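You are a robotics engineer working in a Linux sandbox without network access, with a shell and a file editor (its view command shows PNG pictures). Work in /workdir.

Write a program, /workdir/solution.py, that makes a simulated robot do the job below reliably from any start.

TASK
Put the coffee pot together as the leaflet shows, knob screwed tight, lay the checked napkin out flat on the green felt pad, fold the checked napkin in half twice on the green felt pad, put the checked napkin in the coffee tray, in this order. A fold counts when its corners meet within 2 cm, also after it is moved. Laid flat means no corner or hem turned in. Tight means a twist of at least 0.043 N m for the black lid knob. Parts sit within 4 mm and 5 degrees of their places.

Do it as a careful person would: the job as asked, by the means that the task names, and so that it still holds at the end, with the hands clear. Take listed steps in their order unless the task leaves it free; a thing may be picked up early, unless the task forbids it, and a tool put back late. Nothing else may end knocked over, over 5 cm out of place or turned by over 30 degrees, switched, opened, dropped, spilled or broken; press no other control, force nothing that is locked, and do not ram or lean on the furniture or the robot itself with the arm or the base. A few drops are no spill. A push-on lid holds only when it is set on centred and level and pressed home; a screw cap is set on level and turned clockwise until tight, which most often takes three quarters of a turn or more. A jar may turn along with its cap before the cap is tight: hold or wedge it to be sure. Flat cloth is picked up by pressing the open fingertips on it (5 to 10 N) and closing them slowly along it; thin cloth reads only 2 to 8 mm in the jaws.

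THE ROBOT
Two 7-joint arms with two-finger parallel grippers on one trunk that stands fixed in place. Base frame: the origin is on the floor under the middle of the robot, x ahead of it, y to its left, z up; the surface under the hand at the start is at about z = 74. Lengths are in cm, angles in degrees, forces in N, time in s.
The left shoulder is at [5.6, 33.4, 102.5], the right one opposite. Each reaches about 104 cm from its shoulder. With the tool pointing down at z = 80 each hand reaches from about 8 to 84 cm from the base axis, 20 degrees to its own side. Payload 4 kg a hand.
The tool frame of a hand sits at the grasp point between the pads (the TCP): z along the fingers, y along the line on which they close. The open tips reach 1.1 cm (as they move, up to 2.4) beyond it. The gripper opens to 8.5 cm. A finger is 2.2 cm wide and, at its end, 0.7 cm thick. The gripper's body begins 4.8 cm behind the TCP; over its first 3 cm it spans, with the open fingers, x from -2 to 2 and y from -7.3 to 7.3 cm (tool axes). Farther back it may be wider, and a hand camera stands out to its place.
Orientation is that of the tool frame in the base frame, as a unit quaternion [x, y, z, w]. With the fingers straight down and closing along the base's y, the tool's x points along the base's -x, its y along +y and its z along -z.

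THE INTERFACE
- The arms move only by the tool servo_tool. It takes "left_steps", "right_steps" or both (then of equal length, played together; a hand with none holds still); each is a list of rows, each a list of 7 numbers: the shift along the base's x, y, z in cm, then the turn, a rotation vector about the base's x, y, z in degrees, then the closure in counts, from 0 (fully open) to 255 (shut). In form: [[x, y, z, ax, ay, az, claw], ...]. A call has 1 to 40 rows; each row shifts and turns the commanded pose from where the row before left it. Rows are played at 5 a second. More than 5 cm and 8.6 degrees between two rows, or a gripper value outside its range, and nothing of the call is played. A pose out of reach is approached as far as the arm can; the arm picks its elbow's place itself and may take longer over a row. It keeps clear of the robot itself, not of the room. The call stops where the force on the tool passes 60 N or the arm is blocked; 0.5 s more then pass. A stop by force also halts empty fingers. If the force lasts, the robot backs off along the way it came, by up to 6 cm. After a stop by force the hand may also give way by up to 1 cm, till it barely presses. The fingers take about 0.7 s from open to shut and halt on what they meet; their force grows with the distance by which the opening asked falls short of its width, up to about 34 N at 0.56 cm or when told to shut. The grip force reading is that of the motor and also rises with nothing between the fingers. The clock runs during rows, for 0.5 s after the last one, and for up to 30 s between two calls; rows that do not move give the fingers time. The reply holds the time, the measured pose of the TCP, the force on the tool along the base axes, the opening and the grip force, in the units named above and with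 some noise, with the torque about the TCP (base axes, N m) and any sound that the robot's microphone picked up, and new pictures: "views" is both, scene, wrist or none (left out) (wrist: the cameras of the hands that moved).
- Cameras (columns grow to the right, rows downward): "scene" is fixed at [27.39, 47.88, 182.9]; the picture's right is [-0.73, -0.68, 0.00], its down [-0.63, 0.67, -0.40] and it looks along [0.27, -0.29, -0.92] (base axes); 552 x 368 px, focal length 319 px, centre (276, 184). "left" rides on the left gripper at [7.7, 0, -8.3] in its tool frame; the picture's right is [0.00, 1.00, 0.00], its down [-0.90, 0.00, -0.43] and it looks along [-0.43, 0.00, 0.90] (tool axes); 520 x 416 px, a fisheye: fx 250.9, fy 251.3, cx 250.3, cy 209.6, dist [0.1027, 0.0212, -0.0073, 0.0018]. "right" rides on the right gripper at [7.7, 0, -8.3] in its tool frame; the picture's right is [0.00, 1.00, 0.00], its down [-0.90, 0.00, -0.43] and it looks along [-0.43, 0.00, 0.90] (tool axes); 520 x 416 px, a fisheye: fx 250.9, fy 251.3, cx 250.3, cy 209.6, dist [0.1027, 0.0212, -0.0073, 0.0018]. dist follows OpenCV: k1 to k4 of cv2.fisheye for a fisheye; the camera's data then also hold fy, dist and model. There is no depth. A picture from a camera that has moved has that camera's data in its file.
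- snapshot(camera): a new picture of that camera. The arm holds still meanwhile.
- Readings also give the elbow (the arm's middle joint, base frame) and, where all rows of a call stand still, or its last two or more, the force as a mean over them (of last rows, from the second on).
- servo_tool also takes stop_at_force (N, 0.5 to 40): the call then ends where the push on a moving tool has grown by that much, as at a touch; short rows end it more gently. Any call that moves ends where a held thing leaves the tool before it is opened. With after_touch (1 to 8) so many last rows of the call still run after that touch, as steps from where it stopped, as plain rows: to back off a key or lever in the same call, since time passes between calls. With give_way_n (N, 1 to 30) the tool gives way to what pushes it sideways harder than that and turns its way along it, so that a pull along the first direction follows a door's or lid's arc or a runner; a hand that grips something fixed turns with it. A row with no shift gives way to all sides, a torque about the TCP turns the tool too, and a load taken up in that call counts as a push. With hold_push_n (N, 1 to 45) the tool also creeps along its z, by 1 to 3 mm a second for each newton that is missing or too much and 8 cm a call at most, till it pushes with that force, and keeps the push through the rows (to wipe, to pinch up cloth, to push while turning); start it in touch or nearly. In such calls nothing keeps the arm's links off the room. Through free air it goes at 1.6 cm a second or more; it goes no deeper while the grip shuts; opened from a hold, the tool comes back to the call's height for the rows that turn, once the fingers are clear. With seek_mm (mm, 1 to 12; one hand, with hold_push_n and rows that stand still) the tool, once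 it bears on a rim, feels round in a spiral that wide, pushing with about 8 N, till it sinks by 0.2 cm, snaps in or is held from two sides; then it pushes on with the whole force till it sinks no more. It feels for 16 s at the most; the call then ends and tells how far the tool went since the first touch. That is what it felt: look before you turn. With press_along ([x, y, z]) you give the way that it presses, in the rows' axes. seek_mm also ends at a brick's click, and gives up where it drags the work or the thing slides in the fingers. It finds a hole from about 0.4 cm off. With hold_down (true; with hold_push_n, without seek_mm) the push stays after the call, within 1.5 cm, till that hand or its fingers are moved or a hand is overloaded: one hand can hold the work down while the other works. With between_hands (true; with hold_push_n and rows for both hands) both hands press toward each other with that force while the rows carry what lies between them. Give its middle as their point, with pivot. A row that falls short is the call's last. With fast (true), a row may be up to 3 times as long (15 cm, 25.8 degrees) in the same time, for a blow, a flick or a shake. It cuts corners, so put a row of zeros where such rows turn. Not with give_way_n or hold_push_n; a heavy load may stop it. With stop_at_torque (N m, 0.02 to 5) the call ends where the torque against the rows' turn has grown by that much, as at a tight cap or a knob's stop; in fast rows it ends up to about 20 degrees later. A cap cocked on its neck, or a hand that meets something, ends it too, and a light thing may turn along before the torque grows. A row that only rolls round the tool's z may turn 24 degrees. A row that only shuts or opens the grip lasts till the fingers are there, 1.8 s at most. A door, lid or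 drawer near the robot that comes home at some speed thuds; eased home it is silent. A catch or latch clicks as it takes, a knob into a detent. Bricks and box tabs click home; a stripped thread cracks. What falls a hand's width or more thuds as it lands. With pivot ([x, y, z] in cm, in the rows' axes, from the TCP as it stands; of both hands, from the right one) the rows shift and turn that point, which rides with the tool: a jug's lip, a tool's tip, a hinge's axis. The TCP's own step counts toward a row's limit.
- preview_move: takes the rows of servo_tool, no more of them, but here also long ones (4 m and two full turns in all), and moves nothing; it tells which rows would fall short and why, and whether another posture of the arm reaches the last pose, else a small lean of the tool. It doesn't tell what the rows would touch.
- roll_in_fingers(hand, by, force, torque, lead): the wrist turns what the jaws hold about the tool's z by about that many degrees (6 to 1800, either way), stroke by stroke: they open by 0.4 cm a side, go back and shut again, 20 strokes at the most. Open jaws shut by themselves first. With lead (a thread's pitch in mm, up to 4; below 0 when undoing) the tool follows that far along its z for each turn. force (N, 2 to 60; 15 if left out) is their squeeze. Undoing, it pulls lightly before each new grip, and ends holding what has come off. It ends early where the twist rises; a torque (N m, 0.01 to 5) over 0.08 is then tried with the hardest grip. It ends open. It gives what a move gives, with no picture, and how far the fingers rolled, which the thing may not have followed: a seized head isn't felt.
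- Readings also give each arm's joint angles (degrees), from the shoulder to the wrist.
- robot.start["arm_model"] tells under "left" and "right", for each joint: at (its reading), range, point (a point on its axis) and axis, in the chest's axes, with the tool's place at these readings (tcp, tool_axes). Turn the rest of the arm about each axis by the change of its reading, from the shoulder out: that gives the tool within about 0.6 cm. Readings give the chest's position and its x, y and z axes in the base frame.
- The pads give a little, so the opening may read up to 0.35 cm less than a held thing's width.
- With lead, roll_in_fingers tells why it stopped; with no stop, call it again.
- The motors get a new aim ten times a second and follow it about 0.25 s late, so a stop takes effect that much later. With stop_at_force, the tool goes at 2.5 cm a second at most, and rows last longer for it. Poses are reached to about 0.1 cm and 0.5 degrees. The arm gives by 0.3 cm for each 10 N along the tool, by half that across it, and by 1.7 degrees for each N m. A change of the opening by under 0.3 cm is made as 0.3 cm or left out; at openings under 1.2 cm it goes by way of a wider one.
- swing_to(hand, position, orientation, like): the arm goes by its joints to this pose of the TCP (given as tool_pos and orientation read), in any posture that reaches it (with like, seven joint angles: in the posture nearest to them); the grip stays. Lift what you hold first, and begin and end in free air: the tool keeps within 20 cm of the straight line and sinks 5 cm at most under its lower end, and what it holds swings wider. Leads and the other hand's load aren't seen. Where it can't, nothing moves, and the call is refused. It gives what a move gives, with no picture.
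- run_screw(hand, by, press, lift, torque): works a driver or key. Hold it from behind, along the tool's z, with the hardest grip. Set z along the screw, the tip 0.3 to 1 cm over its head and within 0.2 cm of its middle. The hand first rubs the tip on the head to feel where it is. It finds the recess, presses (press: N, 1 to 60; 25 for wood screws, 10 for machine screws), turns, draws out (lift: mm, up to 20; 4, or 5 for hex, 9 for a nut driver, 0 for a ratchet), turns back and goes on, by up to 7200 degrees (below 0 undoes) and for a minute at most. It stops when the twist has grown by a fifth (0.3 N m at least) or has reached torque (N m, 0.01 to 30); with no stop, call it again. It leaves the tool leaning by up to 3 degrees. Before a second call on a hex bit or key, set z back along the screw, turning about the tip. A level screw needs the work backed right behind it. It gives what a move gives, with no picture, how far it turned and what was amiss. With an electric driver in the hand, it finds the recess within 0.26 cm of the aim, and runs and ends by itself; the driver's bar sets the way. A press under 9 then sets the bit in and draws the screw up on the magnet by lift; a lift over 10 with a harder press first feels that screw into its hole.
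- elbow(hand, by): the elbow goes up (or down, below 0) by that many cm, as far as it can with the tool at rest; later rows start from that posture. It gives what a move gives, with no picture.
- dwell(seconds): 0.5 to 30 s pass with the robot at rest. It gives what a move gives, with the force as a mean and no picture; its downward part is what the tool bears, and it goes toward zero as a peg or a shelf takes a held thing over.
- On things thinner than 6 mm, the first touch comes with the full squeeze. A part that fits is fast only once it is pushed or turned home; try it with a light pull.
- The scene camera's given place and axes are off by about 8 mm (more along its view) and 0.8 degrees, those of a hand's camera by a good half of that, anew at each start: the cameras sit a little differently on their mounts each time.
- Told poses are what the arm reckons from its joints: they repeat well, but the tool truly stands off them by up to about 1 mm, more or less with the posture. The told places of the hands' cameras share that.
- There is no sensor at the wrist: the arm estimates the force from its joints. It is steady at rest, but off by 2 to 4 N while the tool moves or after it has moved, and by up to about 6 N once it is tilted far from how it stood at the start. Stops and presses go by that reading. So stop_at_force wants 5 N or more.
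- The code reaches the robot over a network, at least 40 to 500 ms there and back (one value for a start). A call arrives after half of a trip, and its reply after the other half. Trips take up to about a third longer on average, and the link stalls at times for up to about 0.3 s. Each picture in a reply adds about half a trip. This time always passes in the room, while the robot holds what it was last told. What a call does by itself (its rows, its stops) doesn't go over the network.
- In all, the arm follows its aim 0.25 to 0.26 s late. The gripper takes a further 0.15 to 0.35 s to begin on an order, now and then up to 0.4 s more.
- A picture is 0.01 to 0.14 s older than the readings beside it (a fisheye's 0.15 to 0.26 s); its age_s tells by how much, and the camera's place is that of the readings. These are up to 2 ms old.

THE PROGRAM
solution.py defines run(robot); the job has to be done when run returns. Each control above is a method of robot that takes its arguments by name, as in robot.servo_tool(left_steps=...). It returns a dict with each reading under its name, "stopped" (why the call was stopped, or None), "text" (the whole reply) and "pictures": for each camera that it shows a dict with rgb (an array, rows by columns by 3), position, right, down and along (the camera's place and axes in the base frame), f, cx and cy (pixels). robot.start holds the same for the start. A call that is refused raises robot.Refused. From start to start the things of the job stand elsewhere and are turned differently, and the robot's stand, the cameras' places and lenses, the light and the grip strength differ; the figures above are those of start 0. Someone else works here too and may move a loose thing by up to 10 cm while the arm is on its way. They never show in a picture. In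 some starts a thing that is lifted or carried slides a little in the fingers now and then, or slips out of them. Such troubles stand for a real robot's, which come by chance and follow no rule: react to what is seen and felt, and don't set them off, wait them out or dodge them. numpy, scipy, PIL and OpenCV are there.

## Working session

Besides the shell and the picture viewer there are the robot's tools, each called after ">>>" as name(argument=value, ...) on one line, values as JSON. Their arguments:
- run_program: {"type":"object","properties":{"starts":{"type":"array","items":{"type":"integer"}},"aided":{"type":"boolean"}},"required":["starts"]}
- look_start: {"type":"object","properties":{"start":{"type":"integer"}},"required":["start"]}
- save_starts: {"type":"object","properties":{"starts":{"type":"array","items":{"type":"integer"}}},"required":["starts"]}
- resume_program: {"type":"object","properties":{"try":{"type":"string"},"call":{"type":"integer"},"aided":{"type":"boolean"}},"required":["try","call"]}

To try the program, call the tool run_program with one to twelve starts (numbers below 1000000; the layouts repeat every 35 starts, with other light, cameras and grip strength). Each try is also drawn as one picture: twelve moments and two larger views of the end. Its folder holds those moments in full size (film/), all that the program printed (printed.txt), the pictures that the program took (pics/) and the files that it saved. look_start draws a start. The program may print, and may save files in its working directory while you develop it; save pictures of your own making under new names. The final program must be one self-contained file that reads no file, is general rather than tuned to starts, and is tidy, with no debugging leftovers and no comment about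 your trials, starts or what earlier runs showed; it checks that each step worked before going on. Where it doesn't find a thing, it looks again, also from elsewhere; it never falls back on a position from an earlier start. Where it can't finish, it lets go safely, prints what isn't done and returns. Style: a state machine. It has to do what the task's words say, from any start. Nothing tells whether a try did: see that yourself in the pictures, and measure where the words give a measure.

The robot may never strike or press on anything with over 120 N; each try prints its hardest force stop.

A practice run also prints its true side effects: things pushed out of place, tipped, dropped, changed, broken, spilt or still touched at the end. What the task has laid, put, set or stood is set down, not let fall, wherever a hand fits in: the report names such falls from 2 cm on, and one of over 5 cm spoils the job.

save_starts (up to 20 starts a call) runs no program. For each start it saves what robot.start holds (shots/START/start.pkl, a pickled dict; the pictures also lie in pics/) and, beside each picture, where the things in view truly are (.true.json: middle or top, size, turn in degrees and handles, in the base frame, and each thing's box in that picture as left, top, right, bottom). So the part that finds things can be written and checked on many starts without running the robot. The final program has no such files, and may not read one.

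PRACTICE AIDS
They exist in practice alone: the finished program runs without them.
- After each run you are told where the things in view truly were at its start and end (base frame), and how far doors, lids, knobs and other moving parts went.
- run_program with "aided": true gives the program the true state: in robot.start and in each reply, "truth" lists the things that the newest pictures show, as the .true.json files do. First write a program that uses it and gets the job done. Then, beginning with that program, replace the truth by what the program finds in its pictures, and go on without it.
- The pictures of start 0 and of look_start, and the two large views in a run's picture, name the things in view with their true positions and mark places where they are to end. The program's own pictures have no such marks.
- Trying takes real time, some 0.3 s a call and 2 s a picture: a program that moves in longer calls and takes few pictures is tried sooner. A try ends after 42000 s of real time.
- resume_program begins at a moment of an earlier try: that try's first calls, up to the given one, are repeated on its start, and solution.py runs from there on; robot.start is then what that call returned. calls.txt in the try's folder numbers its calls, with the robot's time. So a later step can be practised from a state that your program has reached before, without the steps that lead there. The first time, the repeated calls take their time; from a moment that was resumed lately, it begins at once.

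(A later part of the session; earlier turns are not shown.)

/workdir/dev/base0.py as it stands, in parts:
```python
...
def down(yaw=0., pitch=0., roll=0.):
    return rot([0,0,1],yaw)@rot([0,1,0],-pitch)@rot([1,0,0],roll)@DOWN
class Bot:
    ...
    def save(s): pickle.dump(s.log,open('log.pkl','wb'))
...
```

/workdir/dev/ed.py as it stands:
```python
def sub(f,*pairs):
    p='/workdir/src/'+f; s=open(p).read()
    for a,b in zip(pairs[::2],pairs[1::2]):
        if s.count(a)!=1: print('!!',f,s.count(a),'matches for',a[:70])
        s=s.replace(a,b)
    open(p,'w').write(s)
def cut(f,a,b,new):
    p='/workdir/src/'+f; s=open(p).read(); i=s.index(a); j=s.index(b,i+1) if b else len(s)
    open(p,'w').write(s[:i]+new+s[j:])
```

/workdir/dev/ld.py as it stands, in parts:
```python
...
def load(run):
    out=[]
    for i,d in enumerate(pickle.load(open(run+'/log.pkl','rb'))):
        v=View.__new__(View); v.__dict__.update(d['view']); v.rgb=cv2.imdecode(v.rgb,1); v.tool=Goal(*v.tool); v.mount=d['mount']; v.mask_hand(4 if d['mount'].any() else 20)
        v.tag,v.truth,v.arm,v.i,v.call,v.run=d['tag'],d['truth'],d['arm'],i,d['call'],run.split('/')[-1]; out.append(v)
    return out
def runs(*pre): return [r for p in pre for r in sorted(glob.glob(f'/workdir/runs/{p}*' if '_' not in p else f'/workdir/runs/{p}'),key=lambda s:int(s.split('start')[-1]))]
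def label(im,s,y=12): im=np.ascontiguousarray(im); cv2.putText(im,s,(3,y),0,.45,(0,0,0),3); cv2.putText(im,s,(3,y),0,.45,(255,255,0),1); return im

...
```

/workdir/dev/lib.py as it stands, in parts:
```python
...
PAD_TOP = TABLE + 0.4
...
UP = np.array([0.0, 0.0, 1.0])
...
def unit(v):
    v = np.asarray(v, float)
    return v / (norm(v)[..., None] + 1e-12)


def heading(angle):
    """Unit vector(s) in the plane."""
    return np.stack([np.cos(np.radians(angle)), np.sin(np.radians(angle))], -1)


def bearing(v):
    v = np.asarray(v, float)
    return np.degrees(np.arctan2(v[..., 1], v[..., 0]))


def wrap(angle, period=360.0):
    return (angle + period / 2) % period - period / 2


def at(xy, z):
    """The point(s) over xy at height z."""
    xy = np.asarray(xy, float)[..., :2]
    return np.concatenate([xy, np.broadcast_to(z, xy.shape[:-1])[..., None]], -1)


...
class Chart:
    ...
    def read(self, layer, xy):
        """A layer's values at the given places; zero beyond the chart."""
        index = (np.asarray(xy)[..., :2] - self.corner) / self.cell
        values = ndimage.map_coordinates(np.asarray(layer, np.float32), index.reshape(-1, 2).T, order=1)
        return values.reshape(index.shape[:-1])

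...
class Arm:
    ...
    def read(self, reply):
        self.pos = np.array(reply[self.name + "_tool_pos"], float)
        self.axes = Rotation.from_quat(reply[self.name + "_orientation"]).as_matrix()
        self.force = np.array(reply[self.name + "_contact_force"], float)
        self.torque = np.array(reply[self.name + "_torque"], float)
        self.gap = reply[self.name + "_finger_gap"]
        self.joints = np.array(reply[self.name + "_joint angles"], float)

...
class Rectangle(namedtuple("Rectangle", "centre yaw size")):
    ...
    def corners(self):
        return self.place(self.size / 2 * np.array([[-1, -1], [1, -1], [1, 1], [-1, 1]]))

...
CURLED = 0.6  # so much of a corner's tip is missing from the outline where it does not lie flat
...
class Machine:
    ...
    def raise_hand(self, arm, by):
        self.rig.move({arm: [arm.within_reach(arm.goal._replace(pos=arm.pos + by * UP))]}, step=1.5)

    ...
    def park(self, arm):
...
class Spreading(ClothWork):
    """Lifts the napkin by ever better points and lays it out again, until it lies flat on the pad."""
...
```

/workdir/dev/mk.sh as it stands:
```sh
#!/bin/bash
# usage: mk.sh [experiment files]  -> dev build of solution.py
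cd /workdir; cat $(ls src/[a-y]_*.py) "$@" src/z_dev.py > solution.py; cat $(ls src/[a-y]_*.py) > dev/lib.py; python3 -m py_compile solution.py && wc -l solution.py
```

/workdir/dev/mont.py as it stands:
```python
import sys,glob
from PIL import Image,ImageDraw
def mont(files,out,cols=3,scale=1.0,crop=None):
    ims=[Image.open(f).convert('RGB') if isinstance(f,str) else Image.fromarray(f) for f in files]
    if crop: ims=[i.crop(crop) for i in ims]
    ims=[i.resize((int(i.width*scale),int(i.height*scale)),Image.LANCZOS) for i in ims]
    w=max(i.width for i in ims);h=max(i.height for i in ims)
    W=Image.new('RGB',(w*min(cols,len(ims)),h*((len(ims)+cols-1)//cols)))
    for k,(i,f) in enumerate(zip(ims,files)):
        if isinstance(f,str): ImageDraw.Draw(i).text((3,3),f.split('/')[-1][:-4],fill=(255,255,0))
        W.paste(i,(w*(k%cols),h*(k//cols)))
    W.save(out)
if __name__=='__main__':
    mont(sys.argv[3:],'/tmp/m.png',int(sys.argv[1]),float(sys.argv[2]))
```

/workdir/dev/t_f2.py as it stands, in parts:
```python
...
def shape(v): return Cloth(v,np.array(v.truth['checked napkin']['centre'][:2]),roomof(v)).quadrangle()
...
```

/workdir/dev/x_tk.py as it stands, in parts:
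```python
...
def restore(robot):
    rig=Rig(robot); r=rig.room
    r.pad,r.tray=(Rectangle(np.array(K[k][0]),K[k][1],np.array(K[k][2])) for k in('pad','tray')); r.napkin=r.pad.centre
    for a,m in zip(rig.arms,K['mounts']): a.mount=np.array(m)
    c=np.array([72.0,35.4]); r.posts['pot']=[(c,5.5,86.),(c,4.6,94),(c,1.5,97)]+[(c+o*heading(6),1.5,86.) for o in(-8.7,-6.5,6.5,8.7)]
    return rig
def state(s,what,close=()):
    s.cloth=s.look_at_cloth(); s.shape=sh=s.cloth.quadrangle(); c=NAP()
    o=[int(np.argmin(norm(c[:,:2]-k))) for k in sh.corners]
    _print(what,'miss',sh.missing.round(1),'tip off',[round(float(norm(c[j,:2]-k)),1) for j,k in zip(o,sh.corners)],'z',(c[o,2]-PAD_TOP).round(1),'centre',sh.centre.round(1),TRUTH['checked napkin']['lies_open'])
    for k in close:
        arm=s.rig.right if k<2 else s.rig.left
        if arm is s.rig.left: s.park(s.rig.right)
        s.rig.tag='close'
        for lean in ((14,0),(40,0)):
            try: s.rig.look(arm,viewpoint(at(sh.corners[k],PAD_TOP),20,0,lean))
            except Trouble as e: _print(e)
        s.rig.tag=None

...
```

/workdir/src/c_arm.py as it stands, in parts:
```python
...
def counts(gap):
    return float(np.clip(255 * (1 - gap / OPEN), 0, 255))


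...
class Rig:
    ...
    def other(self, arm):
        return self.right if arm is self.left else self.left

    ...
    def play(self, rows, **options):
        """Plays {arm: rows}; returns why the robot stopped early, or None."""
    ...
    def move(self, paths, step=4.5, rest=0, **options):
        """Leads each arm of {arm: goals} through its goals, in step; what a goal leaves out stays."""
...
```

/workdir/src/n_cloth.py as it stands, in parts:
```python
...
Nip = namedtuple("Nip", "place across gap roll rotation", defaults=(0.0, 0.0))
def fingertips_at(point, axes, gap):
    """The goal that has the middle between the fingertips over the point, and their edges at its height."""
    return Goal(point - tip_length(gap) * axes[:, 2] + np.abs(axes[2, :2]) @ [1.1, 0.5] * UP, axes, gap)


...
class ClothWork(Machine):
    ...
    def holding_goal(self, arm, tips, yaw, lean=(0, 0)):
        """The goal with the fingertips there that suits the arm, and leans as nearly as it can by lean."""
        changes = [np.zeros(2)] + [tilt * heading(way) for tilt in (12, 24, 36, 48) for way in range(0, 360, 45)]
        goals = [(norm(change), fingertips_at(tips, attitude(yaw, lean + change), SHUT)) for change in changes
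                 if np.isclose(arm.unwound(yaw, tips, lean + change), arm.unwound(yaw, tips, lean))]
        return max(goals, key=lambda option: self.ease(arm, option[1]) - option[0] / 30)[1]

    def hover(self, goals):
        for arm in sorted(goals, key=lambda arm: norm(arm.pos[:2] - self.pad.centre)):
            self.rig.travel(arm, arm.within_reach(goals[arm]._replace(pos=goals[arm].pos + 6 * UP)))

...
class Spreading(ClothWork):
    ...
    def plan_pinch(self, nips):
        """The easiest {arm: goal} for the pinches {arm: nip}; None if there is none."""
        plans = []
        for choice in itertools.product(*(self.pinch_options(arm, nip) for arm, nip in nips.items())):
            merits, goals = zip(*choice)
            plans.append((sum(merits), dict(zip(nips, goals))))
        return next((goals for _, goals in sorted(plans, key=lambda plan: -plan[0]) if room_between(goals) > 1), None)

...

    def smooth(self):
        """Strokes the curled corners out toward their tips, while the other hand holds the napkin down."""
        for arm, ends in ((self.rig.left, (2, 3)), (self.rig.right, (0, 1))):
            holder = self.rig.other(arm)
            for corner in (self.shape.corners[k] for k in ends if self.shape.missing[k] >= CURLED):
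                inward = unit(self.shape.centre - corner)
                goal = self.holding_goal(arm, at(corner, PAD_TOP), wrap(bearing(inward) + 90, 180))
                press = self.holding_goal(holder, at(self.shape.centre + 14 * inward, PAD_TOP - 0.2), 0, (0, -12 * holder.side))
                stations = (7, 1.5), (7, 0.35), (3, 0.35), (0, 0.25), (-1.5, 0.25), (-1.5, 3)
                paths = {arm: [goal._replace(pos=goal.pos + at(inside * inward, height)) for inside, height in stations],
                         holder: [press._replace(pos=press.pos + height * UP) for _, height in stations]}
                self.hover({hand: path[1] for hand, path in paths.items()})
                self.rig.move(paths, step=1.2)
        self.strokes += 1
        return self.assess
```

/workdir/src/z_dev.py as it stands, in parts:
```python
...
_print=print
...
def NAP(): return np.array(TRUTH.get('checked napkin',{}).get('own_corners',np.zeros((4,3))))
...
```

```bash
cd /workdir && sed -n 1,110p src/m_job.py && cat src/y_run.py && grep -n "CURLED" src/*.py
```

```text
# ---------------------------------------------------------------- the state machine

class Machine:
    """Each state is a method that does one step, checks it and returns the next state."""

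    patience = 8

    def __init__(self, rig):
        self.rig, self.room = rig, rig.room
        self.visits = Counter()

    def run(self):
        """Runs from the state begin to the end; False where a state has been tried too often."""
        state = self.begin
        while state is not None:
            self.visits[state.__name__] += 1
            if self.visits[state.__name__] > self.patience:
                with contextlib.suppress(Trouble, self.rig.robot.Refused):
                    self.abandon()
                return False
            try:
                state = state()
            except (Trouble, self.rig.robot.Refused) as trouble:
                print("%s: %s" % (state.__name__, trouble))
                state = self.recover
        return True

    def abandon(self):
        for arm in self.rig.arms:
            self.free_hand(arm)

    def raise_hand(self, arm, by):
        self.rig.move({arm: [arm.within_reach(arm.goal._replace(pos=arm.pos + by * UP))]}, step=1.5)

    def free_hand(self, arm):
        """Opens the fingers a little and draws them back and up."""
        self.rig.grip(arm, min(arm.gap + 1.5, OPEN))
        self.rig.move({arm: [arm.within_reach(arm.goal._replace(pos=arm.pos - 4 * arm.axes[:, 2]))]}, step=1.5)
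        self.raise_hand(arm, 5)

    def search_shift(self, state):
        """Nothing at first; then ever other and wider steps aside, for a state that looks for something."""
        return 4 * min(self.visits[state] - 1, 3) * heading(130 * self.visits[state])

    def view_tray(self, near):
        return self.rig.look(self.rig.right, viewpoint(at(near, TABLE), 40, 0, (30, 0)))

    def sight_tray(self, near):
        tray = find_tray(self.view_tray(near), near, self.room.pad)
        self.room.tray = tray or self.room.tray
        return tray

    def rest_goal(self, arm):
        beside = 0.0 if self.room.pad is None else self.room.pad.centre[1]
        return Goal(np.array([48.0, beside + 36 * arm.side, TABLE + 34]), attitude(0, (14, 0)), OPEN)

    def park(self, arm):
        if abs(arm.axes[1, 2]) > 0.5:
            self.raise_hand(arm, max(TABLE + 26 - arm.pos[2], 0))
            self.rig.swing(arm, self.rest_goal(arm))
        if norm(arm.pos - self.rest_goal(arm).pos) > 2:
            self.rig.travel(arm, self.rest_goal(arm))
        if abs(arm.joints[2]) > 25:
            self.rig.swing(arm, self.rest_goal(arm))


class Bearings(Machine):
    """Finds the pad and calibrates both hand cameras on it."""

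    def begin(self):
        for arm in self.rig.arms:
            self.rig.swing(arm, self.rest_goal(arm))
        return self.seek_pad

    def recover(self):
        return self.begin

    def seek_pad(self):
        ahead = np.array([58.0, (0, 15, -15)[(self.visits["seek_pad"] - 1) % 3], TABLE])
        self.room.pad = find_pad(self.rig.look(self.rig.right, viewpoint(ahead, 44)))
        return self.seek_pad if self.room.pad is None else self.calibrate_camera

    def calibrate_camera(self):
        """Looks from far and from near, which tells a shift of the camera from a tilt."""
        arm = self.rig.left if self.rig.right.mount.any() else self.rig.right
        middle = at(self.room.pad.centre, PAD_TOP)
        looks = (0, 10, 36, 80, 8), (-16, 0, 17, 80, 0), (-16, 0, 17, -90, 0), (0, -10, 36, -70, 8), (0, 0, 42, 0, 14)
        views = [self.rig.look(arm, viewpoint(middle + [ahead, aside * arm.side, 0], distance, yaw * arm.side, (lean, 0)))
                 for ahead, aside, distance, yaw, lean in looks]
        mount, pad, misfit = calibrate(views, find_pad(views[-1]) or self.room.pad)
        if misfit > 0.1 or np.abs(mount).max() > 3:
            raise Trouble("the pad's edges do not fit")
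        arm.mount, self.room.pad, self.room.napkin = mount, pad, pad.place([-5, -28])
        return self.seek_tray if arm is self.rig.right else None

    def seek_tray(self):
        if not self.sight_tray(self.room.pad.centre + [22, -32] + self.search_shift("seek_tray")):
            return self.seek_tray
        self.park(self.rig.right)
        return self.calibrate_camera


class Assembly(Machine):
    """Stacks the parts on the pot in the leaflet's order with the left hand, and screws the knob tight."""

    def __init__(self, rig):
        super().__init__(rig)
        self.arm = rig.left


# ---------------------------------------------------------------- the job

class Job(Machine):
    """The steps of the task in their order, each done by a machine of its own."""

    patience = 10
    DUTIES = ("putting the coffee pot together", "laying the napkin out flat", "folding the napkin twice",
              "putting the napkin in the tray")

    def __init__(self, rig):
        super().__init__(rig)
        self.done = 0

    @property
    def leeway(self):
        """The folds are judged strictly at first, and a little less so with each new attempt."""
        return 0.035 * (self.visits["spread"] - 1)

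    def step(self, machine, following, done):
        """Runs a step's machine. A napkin that has come into disorder is laid out anew."""
        try:
            if not machine.run():
                return self.withdraw
        except Spoilt as spoilt:
            print(spoilt)
            self.done = 1
            return self.spread
        self.done = done
        return following

    # The states.

    def begin(self):
        return self.step(Bearings(self.rig), self.assemble, 0)

    def assemble(self):
        return self.step(Assembly(self.rig), self.spread, 1)

    def spread(self):
        return self.step(Spreading(self.rig), self.fold, 2)

    def fold(self):
        return self.step(Folding(self.rig, self.leeway, 0), self.fold_again, 2)

    def fold_again(self):
        return self.step(Folding(self.rig, self.leeway, 1), self.stow, 3)

    def stow(self):
        return self.step(Stowing(self.rig, self.leeway), self.withdraw, 4)

    def withdraw(self):
        for arm in self.rig.arms:
            self.park(arm)

    def recover(self):
        self.abandon()
        return self.withdraw


def run(robot):
    job = Job(Rig(robot))
    job.run()
    if job.done < len(job.DUTIES):
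        print("Not done: %s." % "; ".join(job.DUTIES[job.done:]))
src/f_cloth.py:6:CURLED = 0.6  # so much of a corner's tip is missing from the outline where it does not lie flat
src/n_cloth.py:228:            if shape.missing.max() < (0.8 + 0.1 * min(self.visits["smooth"], 5) if self.strokes else CURLED) and shape.waviness < 1.0:
src/n_cloth.py:230:            if shape.missing.max() >= CURLED and self.strokes < 2:
src/n_cloth.py:303:            for corner in (self.shape.corners[k] for k in ends if self.shape.missing[k] >= CURLED):
```

```bash
cd /workdir && cat src/z_dev.py && cat dev/fin.py && cat dev/ev.py | head -60 && cat dev/t_sm.py
```

```text
# ---- development only
import pickle as _pk, time as _tm, traceback as _tb
_LOG=[]; _F=open('log.txt','w'); _T0=_tm.time(); TRUTH={}; _CLK=[0]
def note(*a):
    s=' '.join(np.array2string(x,precision=2,suppress_small=True,max_line_width=300).replace('\n','') if isinstance(x,np.ndarray) else f'{x:.2f}' if isinstance(x,float) else str(x) for x in a)
    _F.write(f'[{_CLK[0]:.0f}|{_tm.time()-_T0:.0f}] '+s+'\n'); _F.flush()
class _Spy:
    def __init__(s,r):
        s._r=r; s.Refused=r.Refused; s.start=dict(r.start); s.n=0
        if 'left_tool_pos' not in s.start: s.start.update(r.dwell(seconds=.5)); s.n=1
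        if 'arm_model' not in s.start: s.start['arm_model']=_MODEL
        s._truth(s.start)
    def _truth(s,r):
        t=r.get('truth')
        if isinstance(t,dict): t=t.get('things')
        for a in t or []: TRUTH[a['name']]=a
    def __getattr__(s,k):
        f=getattr(s._r,k)
        def g(**kw):
            r=f(**kw); s.n+=1; s._truth(r)
            if k!='snapshot' and 'clock' in r:
                _CLK[0]=r['clock']
                hs=[h for h in('left','right') if h+'_steps' in kw or kw.get('hand')==h] or ['left','right']
                note(f'   #{s.n}',k,{a:b for a,b in kw.items() if 'steps' not in a and a not in('orientation','like','position','hand')} or '',*[f"|{h[0]} {r[h+'_tool_pos']} F{r[h+'_contact_force']} T{r[h+'_torque'][2]} g{r[h+'_finger_gap']} q{np.round(r[h+'_joint angles']).astype(int).tolist()} E{r[h+'_elbow'][1]:.0f}" for h in hs],('STOP '+r['stopped'][:90]) if r['stopped'] else '',
                  ' / '.join(l for l in r['text'].split('\n') if not l.startswith(('left','right','clock','chest','truth')))[:400])
            return r
        return g
_pic=Rig.picture
def _picture(s,arm):
    v=_pic(s,arm); import sys
    f=sys._getframe(1); tag=[]
    while f and len(tag)<4: tag.append(f.f_code.co_name); f=f.f_back
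    d=dict(v.__dict__); d['tool']=tuple(v.tool); d.pop('free'); d['rgb']=cv2.imencode('.png',v.rgb)[1]
    _LOG.append(dict(view=d,arm=arm.name,mount=arm.mount.copy(),tag=getattr(s,'tag',None) or '<'.join(tag),truth=dict(TRUTH),call=s.robot.n)); note(f'   #{s.robot.n} pic',len(_LOG)-1,arm.name,_LOG[-1]['tag'])
    return v
Rig.picture=_picture
_NAMES={'pot':'blue enamel pot','filter chamber':'filter chamber','tamper':'coffee tamper','water sieve':'water sieve','lid':'enamel lid','knob':'black lid knob'}
def err(part,centre,arm=None):
    t=TRUTH.get(_NAMES[part.name]); return None if t is None else np.r_[(centre-t['centre'])@(np.eye(3) if arm is None else arm.axes),t['tilt']]
def _wrap(cls):
    import functools
    r=cls.run
    class C(Counter):
        def __setitem__(s,k,v): note('STATE',k,v); Counter.__setitem__(s,k,v)
    def run(s): s.visits=C(); return r(s)
    cls.run=run
_wrap(Machine)
_print=print
def print(*a): note('PRINT',*a); _print(' '.join(map(str,a))[:110] if 'Error' not in str(a) else a[0])
_run=run
def run(robot):
    try: _run(_Spy(robot))
    except Exception: note(_tb.format_exc()); print(_tb.format_exc()[-600:])
    finally: _pk.dump(_LOG,open('log.pkl','wb')); note('end'); _F.flush()
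_MODEL={'left': {'point': [[6.0, 33.0, -12.84], [5.62, 33.38, 0.0], [13.08, 41.57, 17.9], [20.69, 48.84, 36.13], [36.96, 36.12, 33.21], [45.36, 29.88, 31.55], [45.38, 29.89, 14.81]], 'tcp': [45.4, 29.91, 0.6]}, 'right': {'point': [[6.0, -33.0, -12.84], [6.3, -33.45, 0.0], [11.54, -30.74, 20.2], [15.99, -27.03, 40.44], [29.9, -12.36, 35.34], [37.18, -5.12, 32.73], [37.25, -5.12, 15.98]], 'tcp': [37.31, -5.14, 1.78]}}
def keep(rig): note('KEEP',repr(dict(pad=[np.array(a).tolist() for a in rig.room.pad],tray=[np.array(a).tolist() for a in rig.room.tray],mounts=[a.mount.tolist() for a in rig.arms],posts={k:[(np.array(p[0]).tolist(),float(p[1]),float(p[2])) for p in v] for k,v in rig.room.posts.items()})))
def report(what,shape):
    c=np.array(TRUTH.get('checked napkin',{}).get('own_corners',np.zeros((4,3)))); d=np.sort(norm(c[:,None]-c)[np.triu_indices(4,1)])
    note(what,'gaps',d[:2] if what=='FOLD1' else d[-1],'hems',shape.hems,'miss',shape.missing,shape.waviness,c)
def NAP(): return np.array(TRUTH.get('checked napkin',{}).get('own_corners',np.zeros((4,3))))
def shot(rig,arm,what):
    rig.tag='trial'; rig.picture(arm); rig.tag=None; c=NAP(); note('TRIAL',what,[a.gap for a in rig.arms],c)
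def both(rig,what,arms):
    if PICS:
        rig.tag='trial'
        for a in arms: rig.picture(a)
    rig.tag=None; note('TRIAL',what,[a.gap for a in rig.arms],NAP())
def watch(rig,what):
    if PICS>1 and what=='turn': rig.travel(rig.left, viewpoint(at(rig.right.pos, TABLE), 45, -90, 50 * heading(-90)))
    if PICS>1 and what=='hang': rig.travel(rig.left, rig.left.within_reach(viewpoint(at(rig.room.tray.centre, TABLE+8), 48, -70, 60 * heading(-70))))
    both(rig,what,rig.arms if PICS>1 else [rig.right])
PICS=globals().get('PICS',1)
"""builds the final program from src (dev calls stripped) -> dev/final.py"""
import glob,re,sys,ast
out=[]
for f in sorted(glob.glob('/workdir/src/[a-y]_*.py')):
    for l in open(f).read().splitlines():
        if re.match(r'\s*(note|report|both|watch|shot)\(',l) or re.match(r'\s*if not turned: note\(',l) or re.match(r'\s*c = NAP\(\)',l): continue
        out.append(l)
t='\n'.join(out)+'\n'
ast.parse(t)
assert not re.search(r'\b(note|report|both|watch|shot|NAP|err)\(|TRUTH',t)
open('/workdir/dev/final.py','w').write(t); print(len(out),'lines; longest',max(map(len,out)))
import numpy as np, itertools
D={280:([[94.7, -11.2, 74.8], [94.4, -10.8, 74.8], [94.8, -11.3, 74.9], [94.6, -11.8, 75.7]],(68.5,41.1,4),[(68.8,41.0)]),
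281:([[90.6, -8.7, 75.2], [90.6, -8.2, 75.4], [90.5, -8.2, 74.7], [90.5, -8.3, 74.6]],(65.6,42.0,-3),[(65.9,41.9),(66.1,41.9),(66,41.9)]),
282:([[93.7, -27.1, 74.9], [93.4, -27.3, 75.4], [93.6, -26.8, 75.2], [92.5, -26.6, 75.7]],(71.8,35.4,3),[(72,35.4),(72.1,35.4),(72.1,35.3)]),
283:([[87.2, -32.1, 75.3], [86.9, -31.6, 74.6], [86.5, -31.7, 74.6], [86.7, -32.5, 75.7]],(65.5,25.6,5),[(65.9,25.5),(66,25.4),(66,25.5)]),
284:([[90.6, -30.2, 74.6], [90.7, -30.7, 75.4], [91.4, -31.3, 75.3], [89.9, -32.1, 75.5]],(62.9,25.7,3),[(63.4,25.8),(63.3,25.6)]),
285:([[94.8, -18.7, 74.6], [94.9, -19.8, 75.2], [95.3, -18.6, 74.8], [95.4, -18.7, 74.6]],(67.5,29.9,24),[(67.9,29.9)]),
286:([[92.5, -30.3, 75.3], [93.1, -30.5, 75.1], [93.1, -30.1, 74.9], [92.9, -30.1, 74.8]],(65.7,30.9,-23),[(65.9,30.7),(66,30.7),(66.1,30.6)]),
287:([[82.0, -9.8, 74.8], [82.4, -10.3, 74.8], [82.6, -10.7, 75.1], [82.4, -10.1, 75.3]],(68.4,40,-3),[(68.6,40),(68.8,40),(68.8,39.9)]),
288:([[98.5, -25.6, 75.0], [98.0, -24.6, 74.6], [98.3, -24.9, 74.6], [98.6, -26.1, 74.9]],(70.8,23.2,0),[(71.2,23.1),(71.1,23.2)]),
289:([[84.1, -19.4, 74.8], [84.7, -19.1, 74.6], [84.5, -19.8, 74.6], [84.7, -19.9, 74.7]],(65.2,29.9,15),[(65.5,30),(65.6,29.9)]),
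290:([[87.4, -16.2, 75.4], [88.1, -15.4, 74.8], [88.6, -15.6, 74.7], [88.5, -15.4, 74.7]],(69.6,39,-17),[(69.8,38.8),(69.9,38.8)]),
291:([[100.9, -35.3, 74.6], [99.7, -36.4, 74.9], [100.5, -35.6, 74.8], [100.7, -36.0, 74.6]],(71.1,21.6,2),[(71.5,21.6),(71.5,21.5),(71.4,21.5)])}
for s,(c,p,parts) in D.items():
    c=np.array(c); ax=np.array(p[:2])+0.3*np.array([np.cos(np.radians(p[2])),np.sin(np.radians(p[2]))])
    print(s, 'spread %.2f'%max(np.linalg.norm(a-b) for a,b in itertools.combinations(c,2)), [round(float(np.linalg.norm(a-b)),1) for a,b in itertools.combinations(c,2)], [round(float(np.linalg.norm(np.array(q)-ax)),2) for q in parts])
import sys,re,glob,numpy as np
np.set_printoptions(precision=1,suppress=True,linewidth=200,floatmode='fixed',sign=' ')
def A(m): return np.array([float(x) for x in re.findall(r'-?\d+\.?\d*',m)])
def C(l): return A(re.findall(r'\[\[.*?\]\]',l)[-1]).reshape(-1,3)
def order(c):
    d=c[:,:2]-c[:,:2].mean(0); return c[np.argsort((np.degrees(np.arctan2(d[:,1],d[:,0]))+180)%360)]
for d in sorted(sum([glob.glob('../runs/%s_start*'%r) for r in sys.argv[1:]],[]),key=lambda s:(s.split('_')[0],int(s.split('start')[1]))):
    L=[l for l in open(d+'/log.txt') if re.search(r'\] (CLOTH|STATE (smooth|square_up|lay_by|fold )|PRINT lay)',l)]
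    s=''
    for k,l in enumerate(L):
        if 'PRINT' in l: s+='x'
        elif 'CLOTH' in l:
            o=float(l.split('open ')[1].split()[0]); m=A(re.findall(r'\[[^\[\]|]*\]',l)[1])
            s+=' ' if o<.93 else ' (%s)'%','.join('%.0f%s'%(10*x,'^' if z>75.2 else '') for x,z in zip(m,order(C(l))[:,2]))
        else: s+={'smooth':'S','square_up':'Q','lay_by_one':'1','lay_by_two':'2','fold':'OK'}[l.split()[2]]
        if 'smooth' in l and k+1<len(L) and 'CLOTH' in L[k+1]: s+='%.0f'%np.linalg.norm((C(L[k+1])-C(L[k-1])).mean(0))
    print(d[8:].replace('_start','/').ljust(7),s)
```

```bash
cd /workdir && grep -n "def stretch" src/n_cloth.py; cp -r src dev/src_bak12 && python3 - <<'EOF'
import sys
sys.path.insert(0,'/workdir/dev')
from ed import *
sub('n_cloth.py',
'''            if shape.missing.max() < (0.8 + 0.1 * min(self.visits["smooth"], 5) if self.strokes else CURLED) and shape.waviness < 1.0:
                return None
            if shape.missing.max() >= CURLED and self.strokes < 2:
                return self.smooth
''',
'''            allowed = 0.8 + 0.1 * min(self.visits["smooth"] + self.visits["stretch"], 5) if self.strokes else CURLED
            if shape.missing.max() < allowed and shape.waviness < 1.0:
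                return None
            if shape.missing.max() >= CURLED and self.strokes < 3:
                return self.stretch if self.strokes or self.visits["smooth"] > 1 else self.smooth
''',
'''    # The states.

    def begin(self):
        self.laid = False
''',
'''    def curled_corners(self, least):
        """(arm, corner, how much is missing) for each corner of which so much is missing, with the arm on its side."""
        for arm, ends in ((self.rig.left, (2, 3)), (self.rig.right, (0, 1))):
            yield from ((arm, self.shape.corners[k], self.shape.missing[k]) for k in ends if self.shape.missing[k] >= least)

    def splay(self, arm, outer, inward, force):
        """Presses the fingertips on the cloth and opens them so that the outer one alone moves. False if there is no room."""
        narrow, wide = 1.6, 5.6
        place, shift = outer + (narrow / 2 + 0.35) * heading(inward), (narrow - wide) / 2 * heading(inward)
        plan = self.plan_pinch({arm: Nip(place + shift, inward, wide)})
        if not plan:
            return False
        goal = fingertips_at(at(place, PAD_TOP + 0.2), plan[arm].axes, narrow)
        self.park(self.rig.other(arm))
        self.hover({arm: goal})
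        self.rig.move({arm: [goal._replace(pos=goal.pos + at(1.5 * heading(inward), 2))]})
        self.rig.move({arm: [goal]}, step=0.5)
        shares = np.r_[0, 0, 0, np.linspace(0, 1, 9), 1, 1]
        rows = [[*map(float, (share - before) * shift), 0.0, 0.0, 0.0, 0.0, counts(narrow + share * (wide - narrow))]
                for before, share in itertools.pairwise(shares)]
        self.rig.play({arm: rows}, hold_push_n=force)
        self.raise_hand(arm, 6)
        return True

    # The states.

    def begin(self):
        self.laid = False
''')
cut('n_cloth.py','    def smooth(self):',None,
'''    def smooth(self):
        """Strokes the curled corners out toward their tips, while the other hand holds the napkin down."""
        for arm, corner, _ in self.curled_corners(CURLED):
            holder, inward = self.rig.other(arm), unit(self.shape.centre - corner)
            goal = self.holding_goal(arm, at(corner, PAD_TOP), wrap(bearing(inward) + 90, 180))
            press = self.holding_goal(holder, at(self.shape.centre + 14 * inward, PAD_TOP - 0.2), 0, (0, -12 * holder.side))
            stations = (7, 1.5), (7, 0.35), (3, 0.35), (0, 0.25), (-1.5, 0.25), (-1.5, 3)
            paths = {arm: [goal._replace(pos=goal.pos + at(inside * inward, height)) for inside, height in stations],
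                     holder: [press._replace(pos=press.pos + height * UP) for _, height in stations]}
            self.hover({hand: path[1] for hand, path in paths.items()})
            self.rig.move(paths, step=1.2)
        self.strokes += 1
        return self.assess

    def stretch(self):
        """Draws out the corners that stay tucked in, each time along another line and pressing harder."""
        swing, force = ((0, 7), (35, 14), (-35, 20), (0, 20))[self.visits["stretch"] % 4 - 1]
        for arm, corner, missing in self.curled_corners(min(self.shape.missing.max(), 0.8)):
            inward = bearing(self.shape.centre - corner)
            outer = corner + max(missing + 1.1, 2.5) * heading(inward)
            for share in (1, 0.5, 0, -1):
                if self.splay(arm, outer, inward + share * swing, force):
                    break
        self.strokes += 1
        return self.assess
''')
EOF
sed -i "s/STATE (smooth|square_up/STATE (smooth|stretch|square_up/; s/{'smooth':'S',/{'smooth':'S','stretch':'T',/" dev/t_sm.py
grep -n "def play" -A32 src/c_arm.py; grep -n "def counts" -A4 src/*.py; sed -n 270,300p runs/109_start317/calls.txt; wc -l runs/109_start317/calls.txt
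```

```text
171:    def play(self, rows, **options):
172-        """Plays {arm: rows}; returns why the robot stopped early, or None."""
173-        for first in range(0, len(next(iter(rows.values()))), 40):
174-            batch = {arm: own[first:first + 40] for arm, own in rows.items()}
175-            reply = self.call("servo_tool", **{arm.name + "_steps": own for arm, own in batch.items()}, **options)
176-            for arm, own in batch.items():
177-                arm.asked_gap = OPEN * (1 - own[-1][6] / 255)
178-            if reply["stopped"]:
179-                return reply["stopped"]
180-        return None
181-
182-    def move(self, paths, step=4.5, rest=0, **options):
183-        """Leads each arm of {arm: goals} through its goals, in step; what a goal leaves out stays."""
184-        now = {arm: arm.goal for arm in paths}
185-        rows = {arm: [] for arm in paths}
186-        for goals in zip(*paths.values()):
187-            then = {arm: Goal(*(old if new is None else new for old, new in zip(now[arm], goal)))
188-                    for arm, goal in zip(paths, goals)}
189-            trial = np.concatenate([rows_between(arm, now[arm], then[arm], 4) for arm in paths])
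190-            count = int(4 * max(norm(trial[:, :3]).max() / step, norm(trial[:, 3:6]).max() / min(3 * step, 8))) + 1
191-            for arm in paths:
192-                rows[arm] += rows_between(arm, now[arm], then[arm], count)
193-            now = then
194-        for arm in paths:
195-            rows[arm] += [[0.0] * 6 + [counts(now[arm].gap)]] * rest
196-        stopped = self.play(rows, **options)
197-        if not stopped and any(norm(arm.pos - now[arm].pos) > 1.0 for arm in paths):
198-            return "the move fell short"
199-        return stopped
200-
201-    def go(self, paths, **options):
202-        """A move that has to arrive."""
203-        stopped = self.move(paths, **options)
src/c_arm.py:18:def counts(gap):
src/c_arm.py-19-    return float(np.clip(255 * (1 - gap / OPEN), 0, 255))
src/c_arm.py-20-
src/c_arm.py-21-
src/c_arm.py-22-class Arm:
270 667.0 s servo_tool
271 671.9 s servo_tool
272 679.5 s servo_tool
273 681.3 s servo_tool
274 682.9 s servo_tool
275 686.2 s servo_tool
276 689.5 s servo_tool
277 693.7 s servo_tool
278 698.8 s servo_tool
279 702.2 s servo_tool
280 706.5 s servo_tool
281 710.1 s servo_tool
282 710.5 s snapshot
283 714.1 s servo_tool
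284 718.0 s servo_tool
285 722.4 s servo_tool
286 725.3 s servo_tool
287 728.2 s servo_tool
288 732.6 s servo_tool
289 736.6 s servo_tool
290 740.1 s servo_tool
291 740.5 s snapshot
292 746.3 s servo_tool
293 751.4 s servo_tool
294 752.8 s servo_tool
295 761.1 s servo_tool
296 769.0 s servo_tool
297 770.7 s servo_tool
298 772.3 s servo_tool
299 775.9 s servo_tool
300 778.8 s servo_tool
2433 runs/109_start317/calls.txt
```

```bash
cd /workdir && python3 - <<'EOF'
s=open('dev/x_tk.py').read()
head=s[:s.index('def state(')]
open('dev/x_tk2.py','w').write(head+'''
def run(robot):
    s=Spreading(restore(robot)); s.patience=16
    def begin():
        s.laid=True; return s.assess
    s.begin=begin
    _print('spread',s.run(),dict(s.visits)); _print(s.shape.missing.round(1),NAP().round(1).tolist())
''')
EOF
dev/mk.sh dev/x_tk2.py
```

```text
2282 solution.py
```

>>> resume_program(try="109_start317", call=282, aided=true)

```text
start 317: the program ran to its end; ended at 901 s after 67 calls; force stops 0; side effects: none; picture: runs/115_start317/film.png
truly, at the start (base frame, cm): blue enamel pot middle [73.8, 36.0, 80.0], turned 4.0 degrees; filter chamber middle [73.4, 59.9, 78.0], turned 114.0 degrees; coffee tamper middle [58.1, 40.0, 76.7], turned -81.0 degrees; water sieve middle [55.2, 61.4, 74.9], turned -57.0 degrees; enamel lid middle [46.5, 34.7, 75.5], turned 156.0 degrees; black lid knob middle [70.5, 48.4, 75.1], turned -158.0 degrees; checked napkin middle [56.4, -25.2, 75.9], its own corners [[50.4, -14.8, 74.1], [46.7, -23.6, 74.9], [62.7, -26.1, 75.9], [57.3, -21.1, 74.4]], 20% lying open; green felt pad top [63.0, 10.3, 74.4], turned -90.0 degrees; coffee tray top [82.4, -24.2, 74.5], turned -65.0 degrees
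truly, at the end (base frame, cm): blue enamel pot middle [72.0, 35.4, 80.0], turned 6.0 degrees; filter chamber middle [72.3, 35.4, 88.6], turned 115.0 degrees; water sieve middle [72.4, 35.4, 91.9], turned 66.0 degrees; enamel lid middle [72.4, 35.3, 93.5], turned -9.0 degrees; black lid knob middle [72.4, 35.3, 95.7], turned 77.0 degrees; checked napkin middle [61.8, 9.4, 74.5], its own corners [[46.7, -5.6, 74.5], [77.8, -5.9, 74.5], [76.3, 24.2, 75.7], [46.6, 22.8, 75.3]], 94% lying open; green felt pad top [63.0, 10.3, 74.4], turned -90.0 degrees; coffee tray top [82.4, -24.2, 74.5], turned -65.0 degrees
spread True {'begin': 1, 'assess': 7, 'smooth': 2, 'lay_by_two': 1, 'square_up': 2, 'stretch': 1}
[0.2 1.  0.3 0.7] [[46.7, -5.6, 74.5], [77.8, -5.9, 74.5], [76.3, 24.2, 75.7], [46.6, 22.8, 75.3]]
```

```bash
cd /workdir && grep -E "CLOTH|STATE|PRINT" runs/115_start317/log.txt | cut -c1-260; ls runs/115_start317/pics; cat dev/t_tk.py; grep -n "def quadrangle" -A48 src/f_cloth.py
```

```text
[0|0] STATE begin 1
[0|0] STATE assess 1
[712|2] CLOTH area 991.44 open 0.96 [32.08 30.68 30.17 31.37] [1.3  0.52 1.38 0.49] 0.73 [[79.6, -4.5, 75.8], [49.8, -4.1, 76.1], [48.5, 25.6, 74.8], [78.6, 23.5, 75.3]]
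[712|2] STATE smooth 1
[736|21] STATE assess 2
[743|26] CLOTH area 940.16 open 0.92 [31.37 29.61 29.24 31.31] [1.07 0.08 0.92 0.47] 0.43 [[81.1, -0.7, 75.9], [51.2, -1.8, 75.9], [52.4, 28.0, 74.8], [81.8, 26.8, 74.9]]
[743|26] STATE lay_by_two 1
[786|117] STATE assess 3
[794|122] CLOTH area 995.56 open 0.98 [31.23 31.56 30.56 30.58] [0.23 0.85 0.44 0.83] 0.30 [[47.8, -5.6, 74.5], [79.2, -5.5, 74.5], [78.5, 24.8, 75.7], [48.1, 22.8, 75.1]]
[794|122] STATE smooth 2
[816|143] STATE assess 4
[825|151] CLOTH area 959.22 open 0.96 [30.84 31.   30.33 30.5 ] [0.39 0.84 0.27 1.27] 0.58 [[44.8, -1.3, 74.5], [75.4, -1.1, 74.5], [73.8, 28.9, 75.7], [43.7, 27.0, 75.0]]
[825|151] STATE square_up 1
[838|167] STATE assess 5
[844|172] CLOTH area 967.48 open 0.94 [31.28 31.21 30.14 30.55] [0.21 0.94 0.34 1.06] 0.45 [[47.1, -5.4, 74.5], [78.3, -5.5, 74.5], [76.5, 24.6, 75.7], [46.8, 22.8, 75.1]]
[844|172] STATE stretch 1
[878|209] STATE assess 6
[881|212] CLOTH area 962.35 open 0.94 [30.5  31.01 30.17 30.7 ] [0.22 0.86 0.17 1.32] 0.38 [[44.1, -2.3, 74.5], [74.9, -2.3, 74.5], [73.6, 27.7, 75.7], [43.5, 26.4, 74.9]]
[881|212] STATE square_up 2
[893|226] STATE assess 7
[900|231] CLOTH area 965.16 open 0.94 [31.13 31.34 29.87 30.37] [0.25 0.96 0.35 0.69] 0.32 [[46.7, -5.6, 74.5], [77.8, -5.9, 74.5], [76.3, 24.2, 75.7], [46.6, 22.8, 75.3]]
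331_right.json
331_right.png
333_right.json
333_right.png
342_right.json
342_right.png
359_right.json
359_right.png
368_right.json
368_right.png
370_right.json
370_right.png
379_right.json
379_right.png
394_right.json
394_right.png
402_right.json
402_right.png
from ld import *
from PIL import Image
ims=[]
for v in load(runs(sys.argv[1])[0]):
    im=v.rgb[100:220,190:310] if v.tag=='close2' else v.rgb[20:300,110:390] if v.tag!='close' else v.rgb[150:410,120:380]
    ims.append(label(cv2.resize(im,(380,380),interpolation=cv2.INTER_CUBIC),'%d %s'%(v.i,v.tag[:10])))
while len(ims)%4: ims.append(ims[0]*0)
Image.fromarray(np.vstack([np.hstack(ims[i:i+4]) for i in range(0,len(ims),4)])).save('/tmp/o1.png')
112:    def quadrangle(self):
113-        """Where the outline's four sides meet if they are drawn on straight, and how the outline departs from them."""
114-        corners = Rectangle.around(self.outline).corners
115-        for band in (3.5, 1.5, 0.8):
116-            corners = np.array([self.meeting_point(corners[k], corners[[k - 1, (k + 1) % 4]], band) for k in range(4)])
117-        hems = np.roll(corners, -1, 0) - corners
118-        offsets = self.outline[:, None] - corners
119-        off_hem = np.abs(np.einsum("nkd,kd->nk", offsets, heading(bearing(hems) + 90))).min(1)
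120-        between = norm(offsets).min(1) > 4.5
121-        corners += np.sqrt(2) * HALO * unit(corners.mean(0) - corners)
122-        return Quadrangle(corners, norm(hems) - 2 * HALO, norm(offsets).min(0), off_hem[between].max(initial=0))
123-
124-    def meeting_point(self, corner, neighbours, band):
125-        normals, levels = [], []
126-        for span in neighbours - corner:
127-            axes = heading(bearing(span) + np.array([0, 90]))
128-            along, aside = ((self.outline - corner) @ axes.T).T
129-            near = (along > 0.11 * norm(span)) & (along < 5 + 0.3 * norm(span)) & (np.abs(aside) < band)
130-            if near.sum() < 12:
131-                return corner
132-            slope, offset = np.linalg.lstsq(np.vander(along[near], 2), aside[near])[0]
133-            normals.append(axes[1] - slope * axes[0])
134-            levels.append(normals[-1] @ corner + offset)
135-        return np.linalg.lstsq(normals, levels)[0]
136-
137-
138-class StowedCloth(Cloth):
139-    """So much of the napkin as lies within the tray, where all else is yellow wood."""
140-
141-    def pick_out(self, rgb, seen, room):
142-        through_rim = self.view.on_plane(self.view.project(at(self.chart.xy, TRAY_FLOOR)), TRAY_RIM)
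143-        inside = room.tray.beyond(through_rim) < -0.1
144-        yellow = self.chart.blur(yellowness(rgb), 0.12)
145-        pale = seen & inside & (yellow < np.percentile(yellow[inside], [25, 75]).mean())
146-        return ndimage.binary_fill_holes(largest(self.chart.blur(pale, 0.15) > 0.5))
147-
148-
149-def find_again(before, after, place, expected, reach, turned=0.0, half=5.0, flipped=False):
150-    """Where the cloth around a place has got to in a later view, by its pattern and its hems, and how alike it looks."""
151-    def pattern(view, frame, size):
152-        local = Chart((0, 0), size, cell).xy
153-        red = redness(view.colours(at(frame.place(local), place[2]))[0])
154-        check = red[np.abs(local).max(-1) < CHECK / 2]
155-        return np.float32(np.clip((red - check.mean()) / (check.std() + 1e-4), -1.6, 1.6))
156-
157-    cell, there = 0.1, Rectangle(expected, turned, None)
158-    known = pattern(before, Rectangle(place[:2], 0, None), half)
159-    match = cv2.matchTemplate(pattern(after, there, half + reach), known.T if flipped else known, cv2.TM_CCOEFF_NORMED)
160-    shift, likeness = Chart((0, 0), reach, cell).peak(match)
```

```bash
cd /workdir/dev && cat > t_tk3.py <<'EOF'
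from ld import *
from PIL import Image
ims=[]
V=load(runs(sys.argv[1])[0])
for i in map(int,sys.argv[2:]):
    v=V[i]
    ims.append(label(cv2.resize(v.rgb[50:300,125:375],(750,750),interpolation=cv2.INTER_CUBIC),'%d %s'%(v.i,v.tag[:10])))
while len(ims)%2: ims.append(ims[0]*0)
Image.fromarray(np.vstack([np.hstack(ims[i:i+2]) for i in range(0,len(ims),2)])).save('/tmp/o1.png')
EOF
python3 t_tk3.py 115 0 2 4 6
```

```text
(no output)
```

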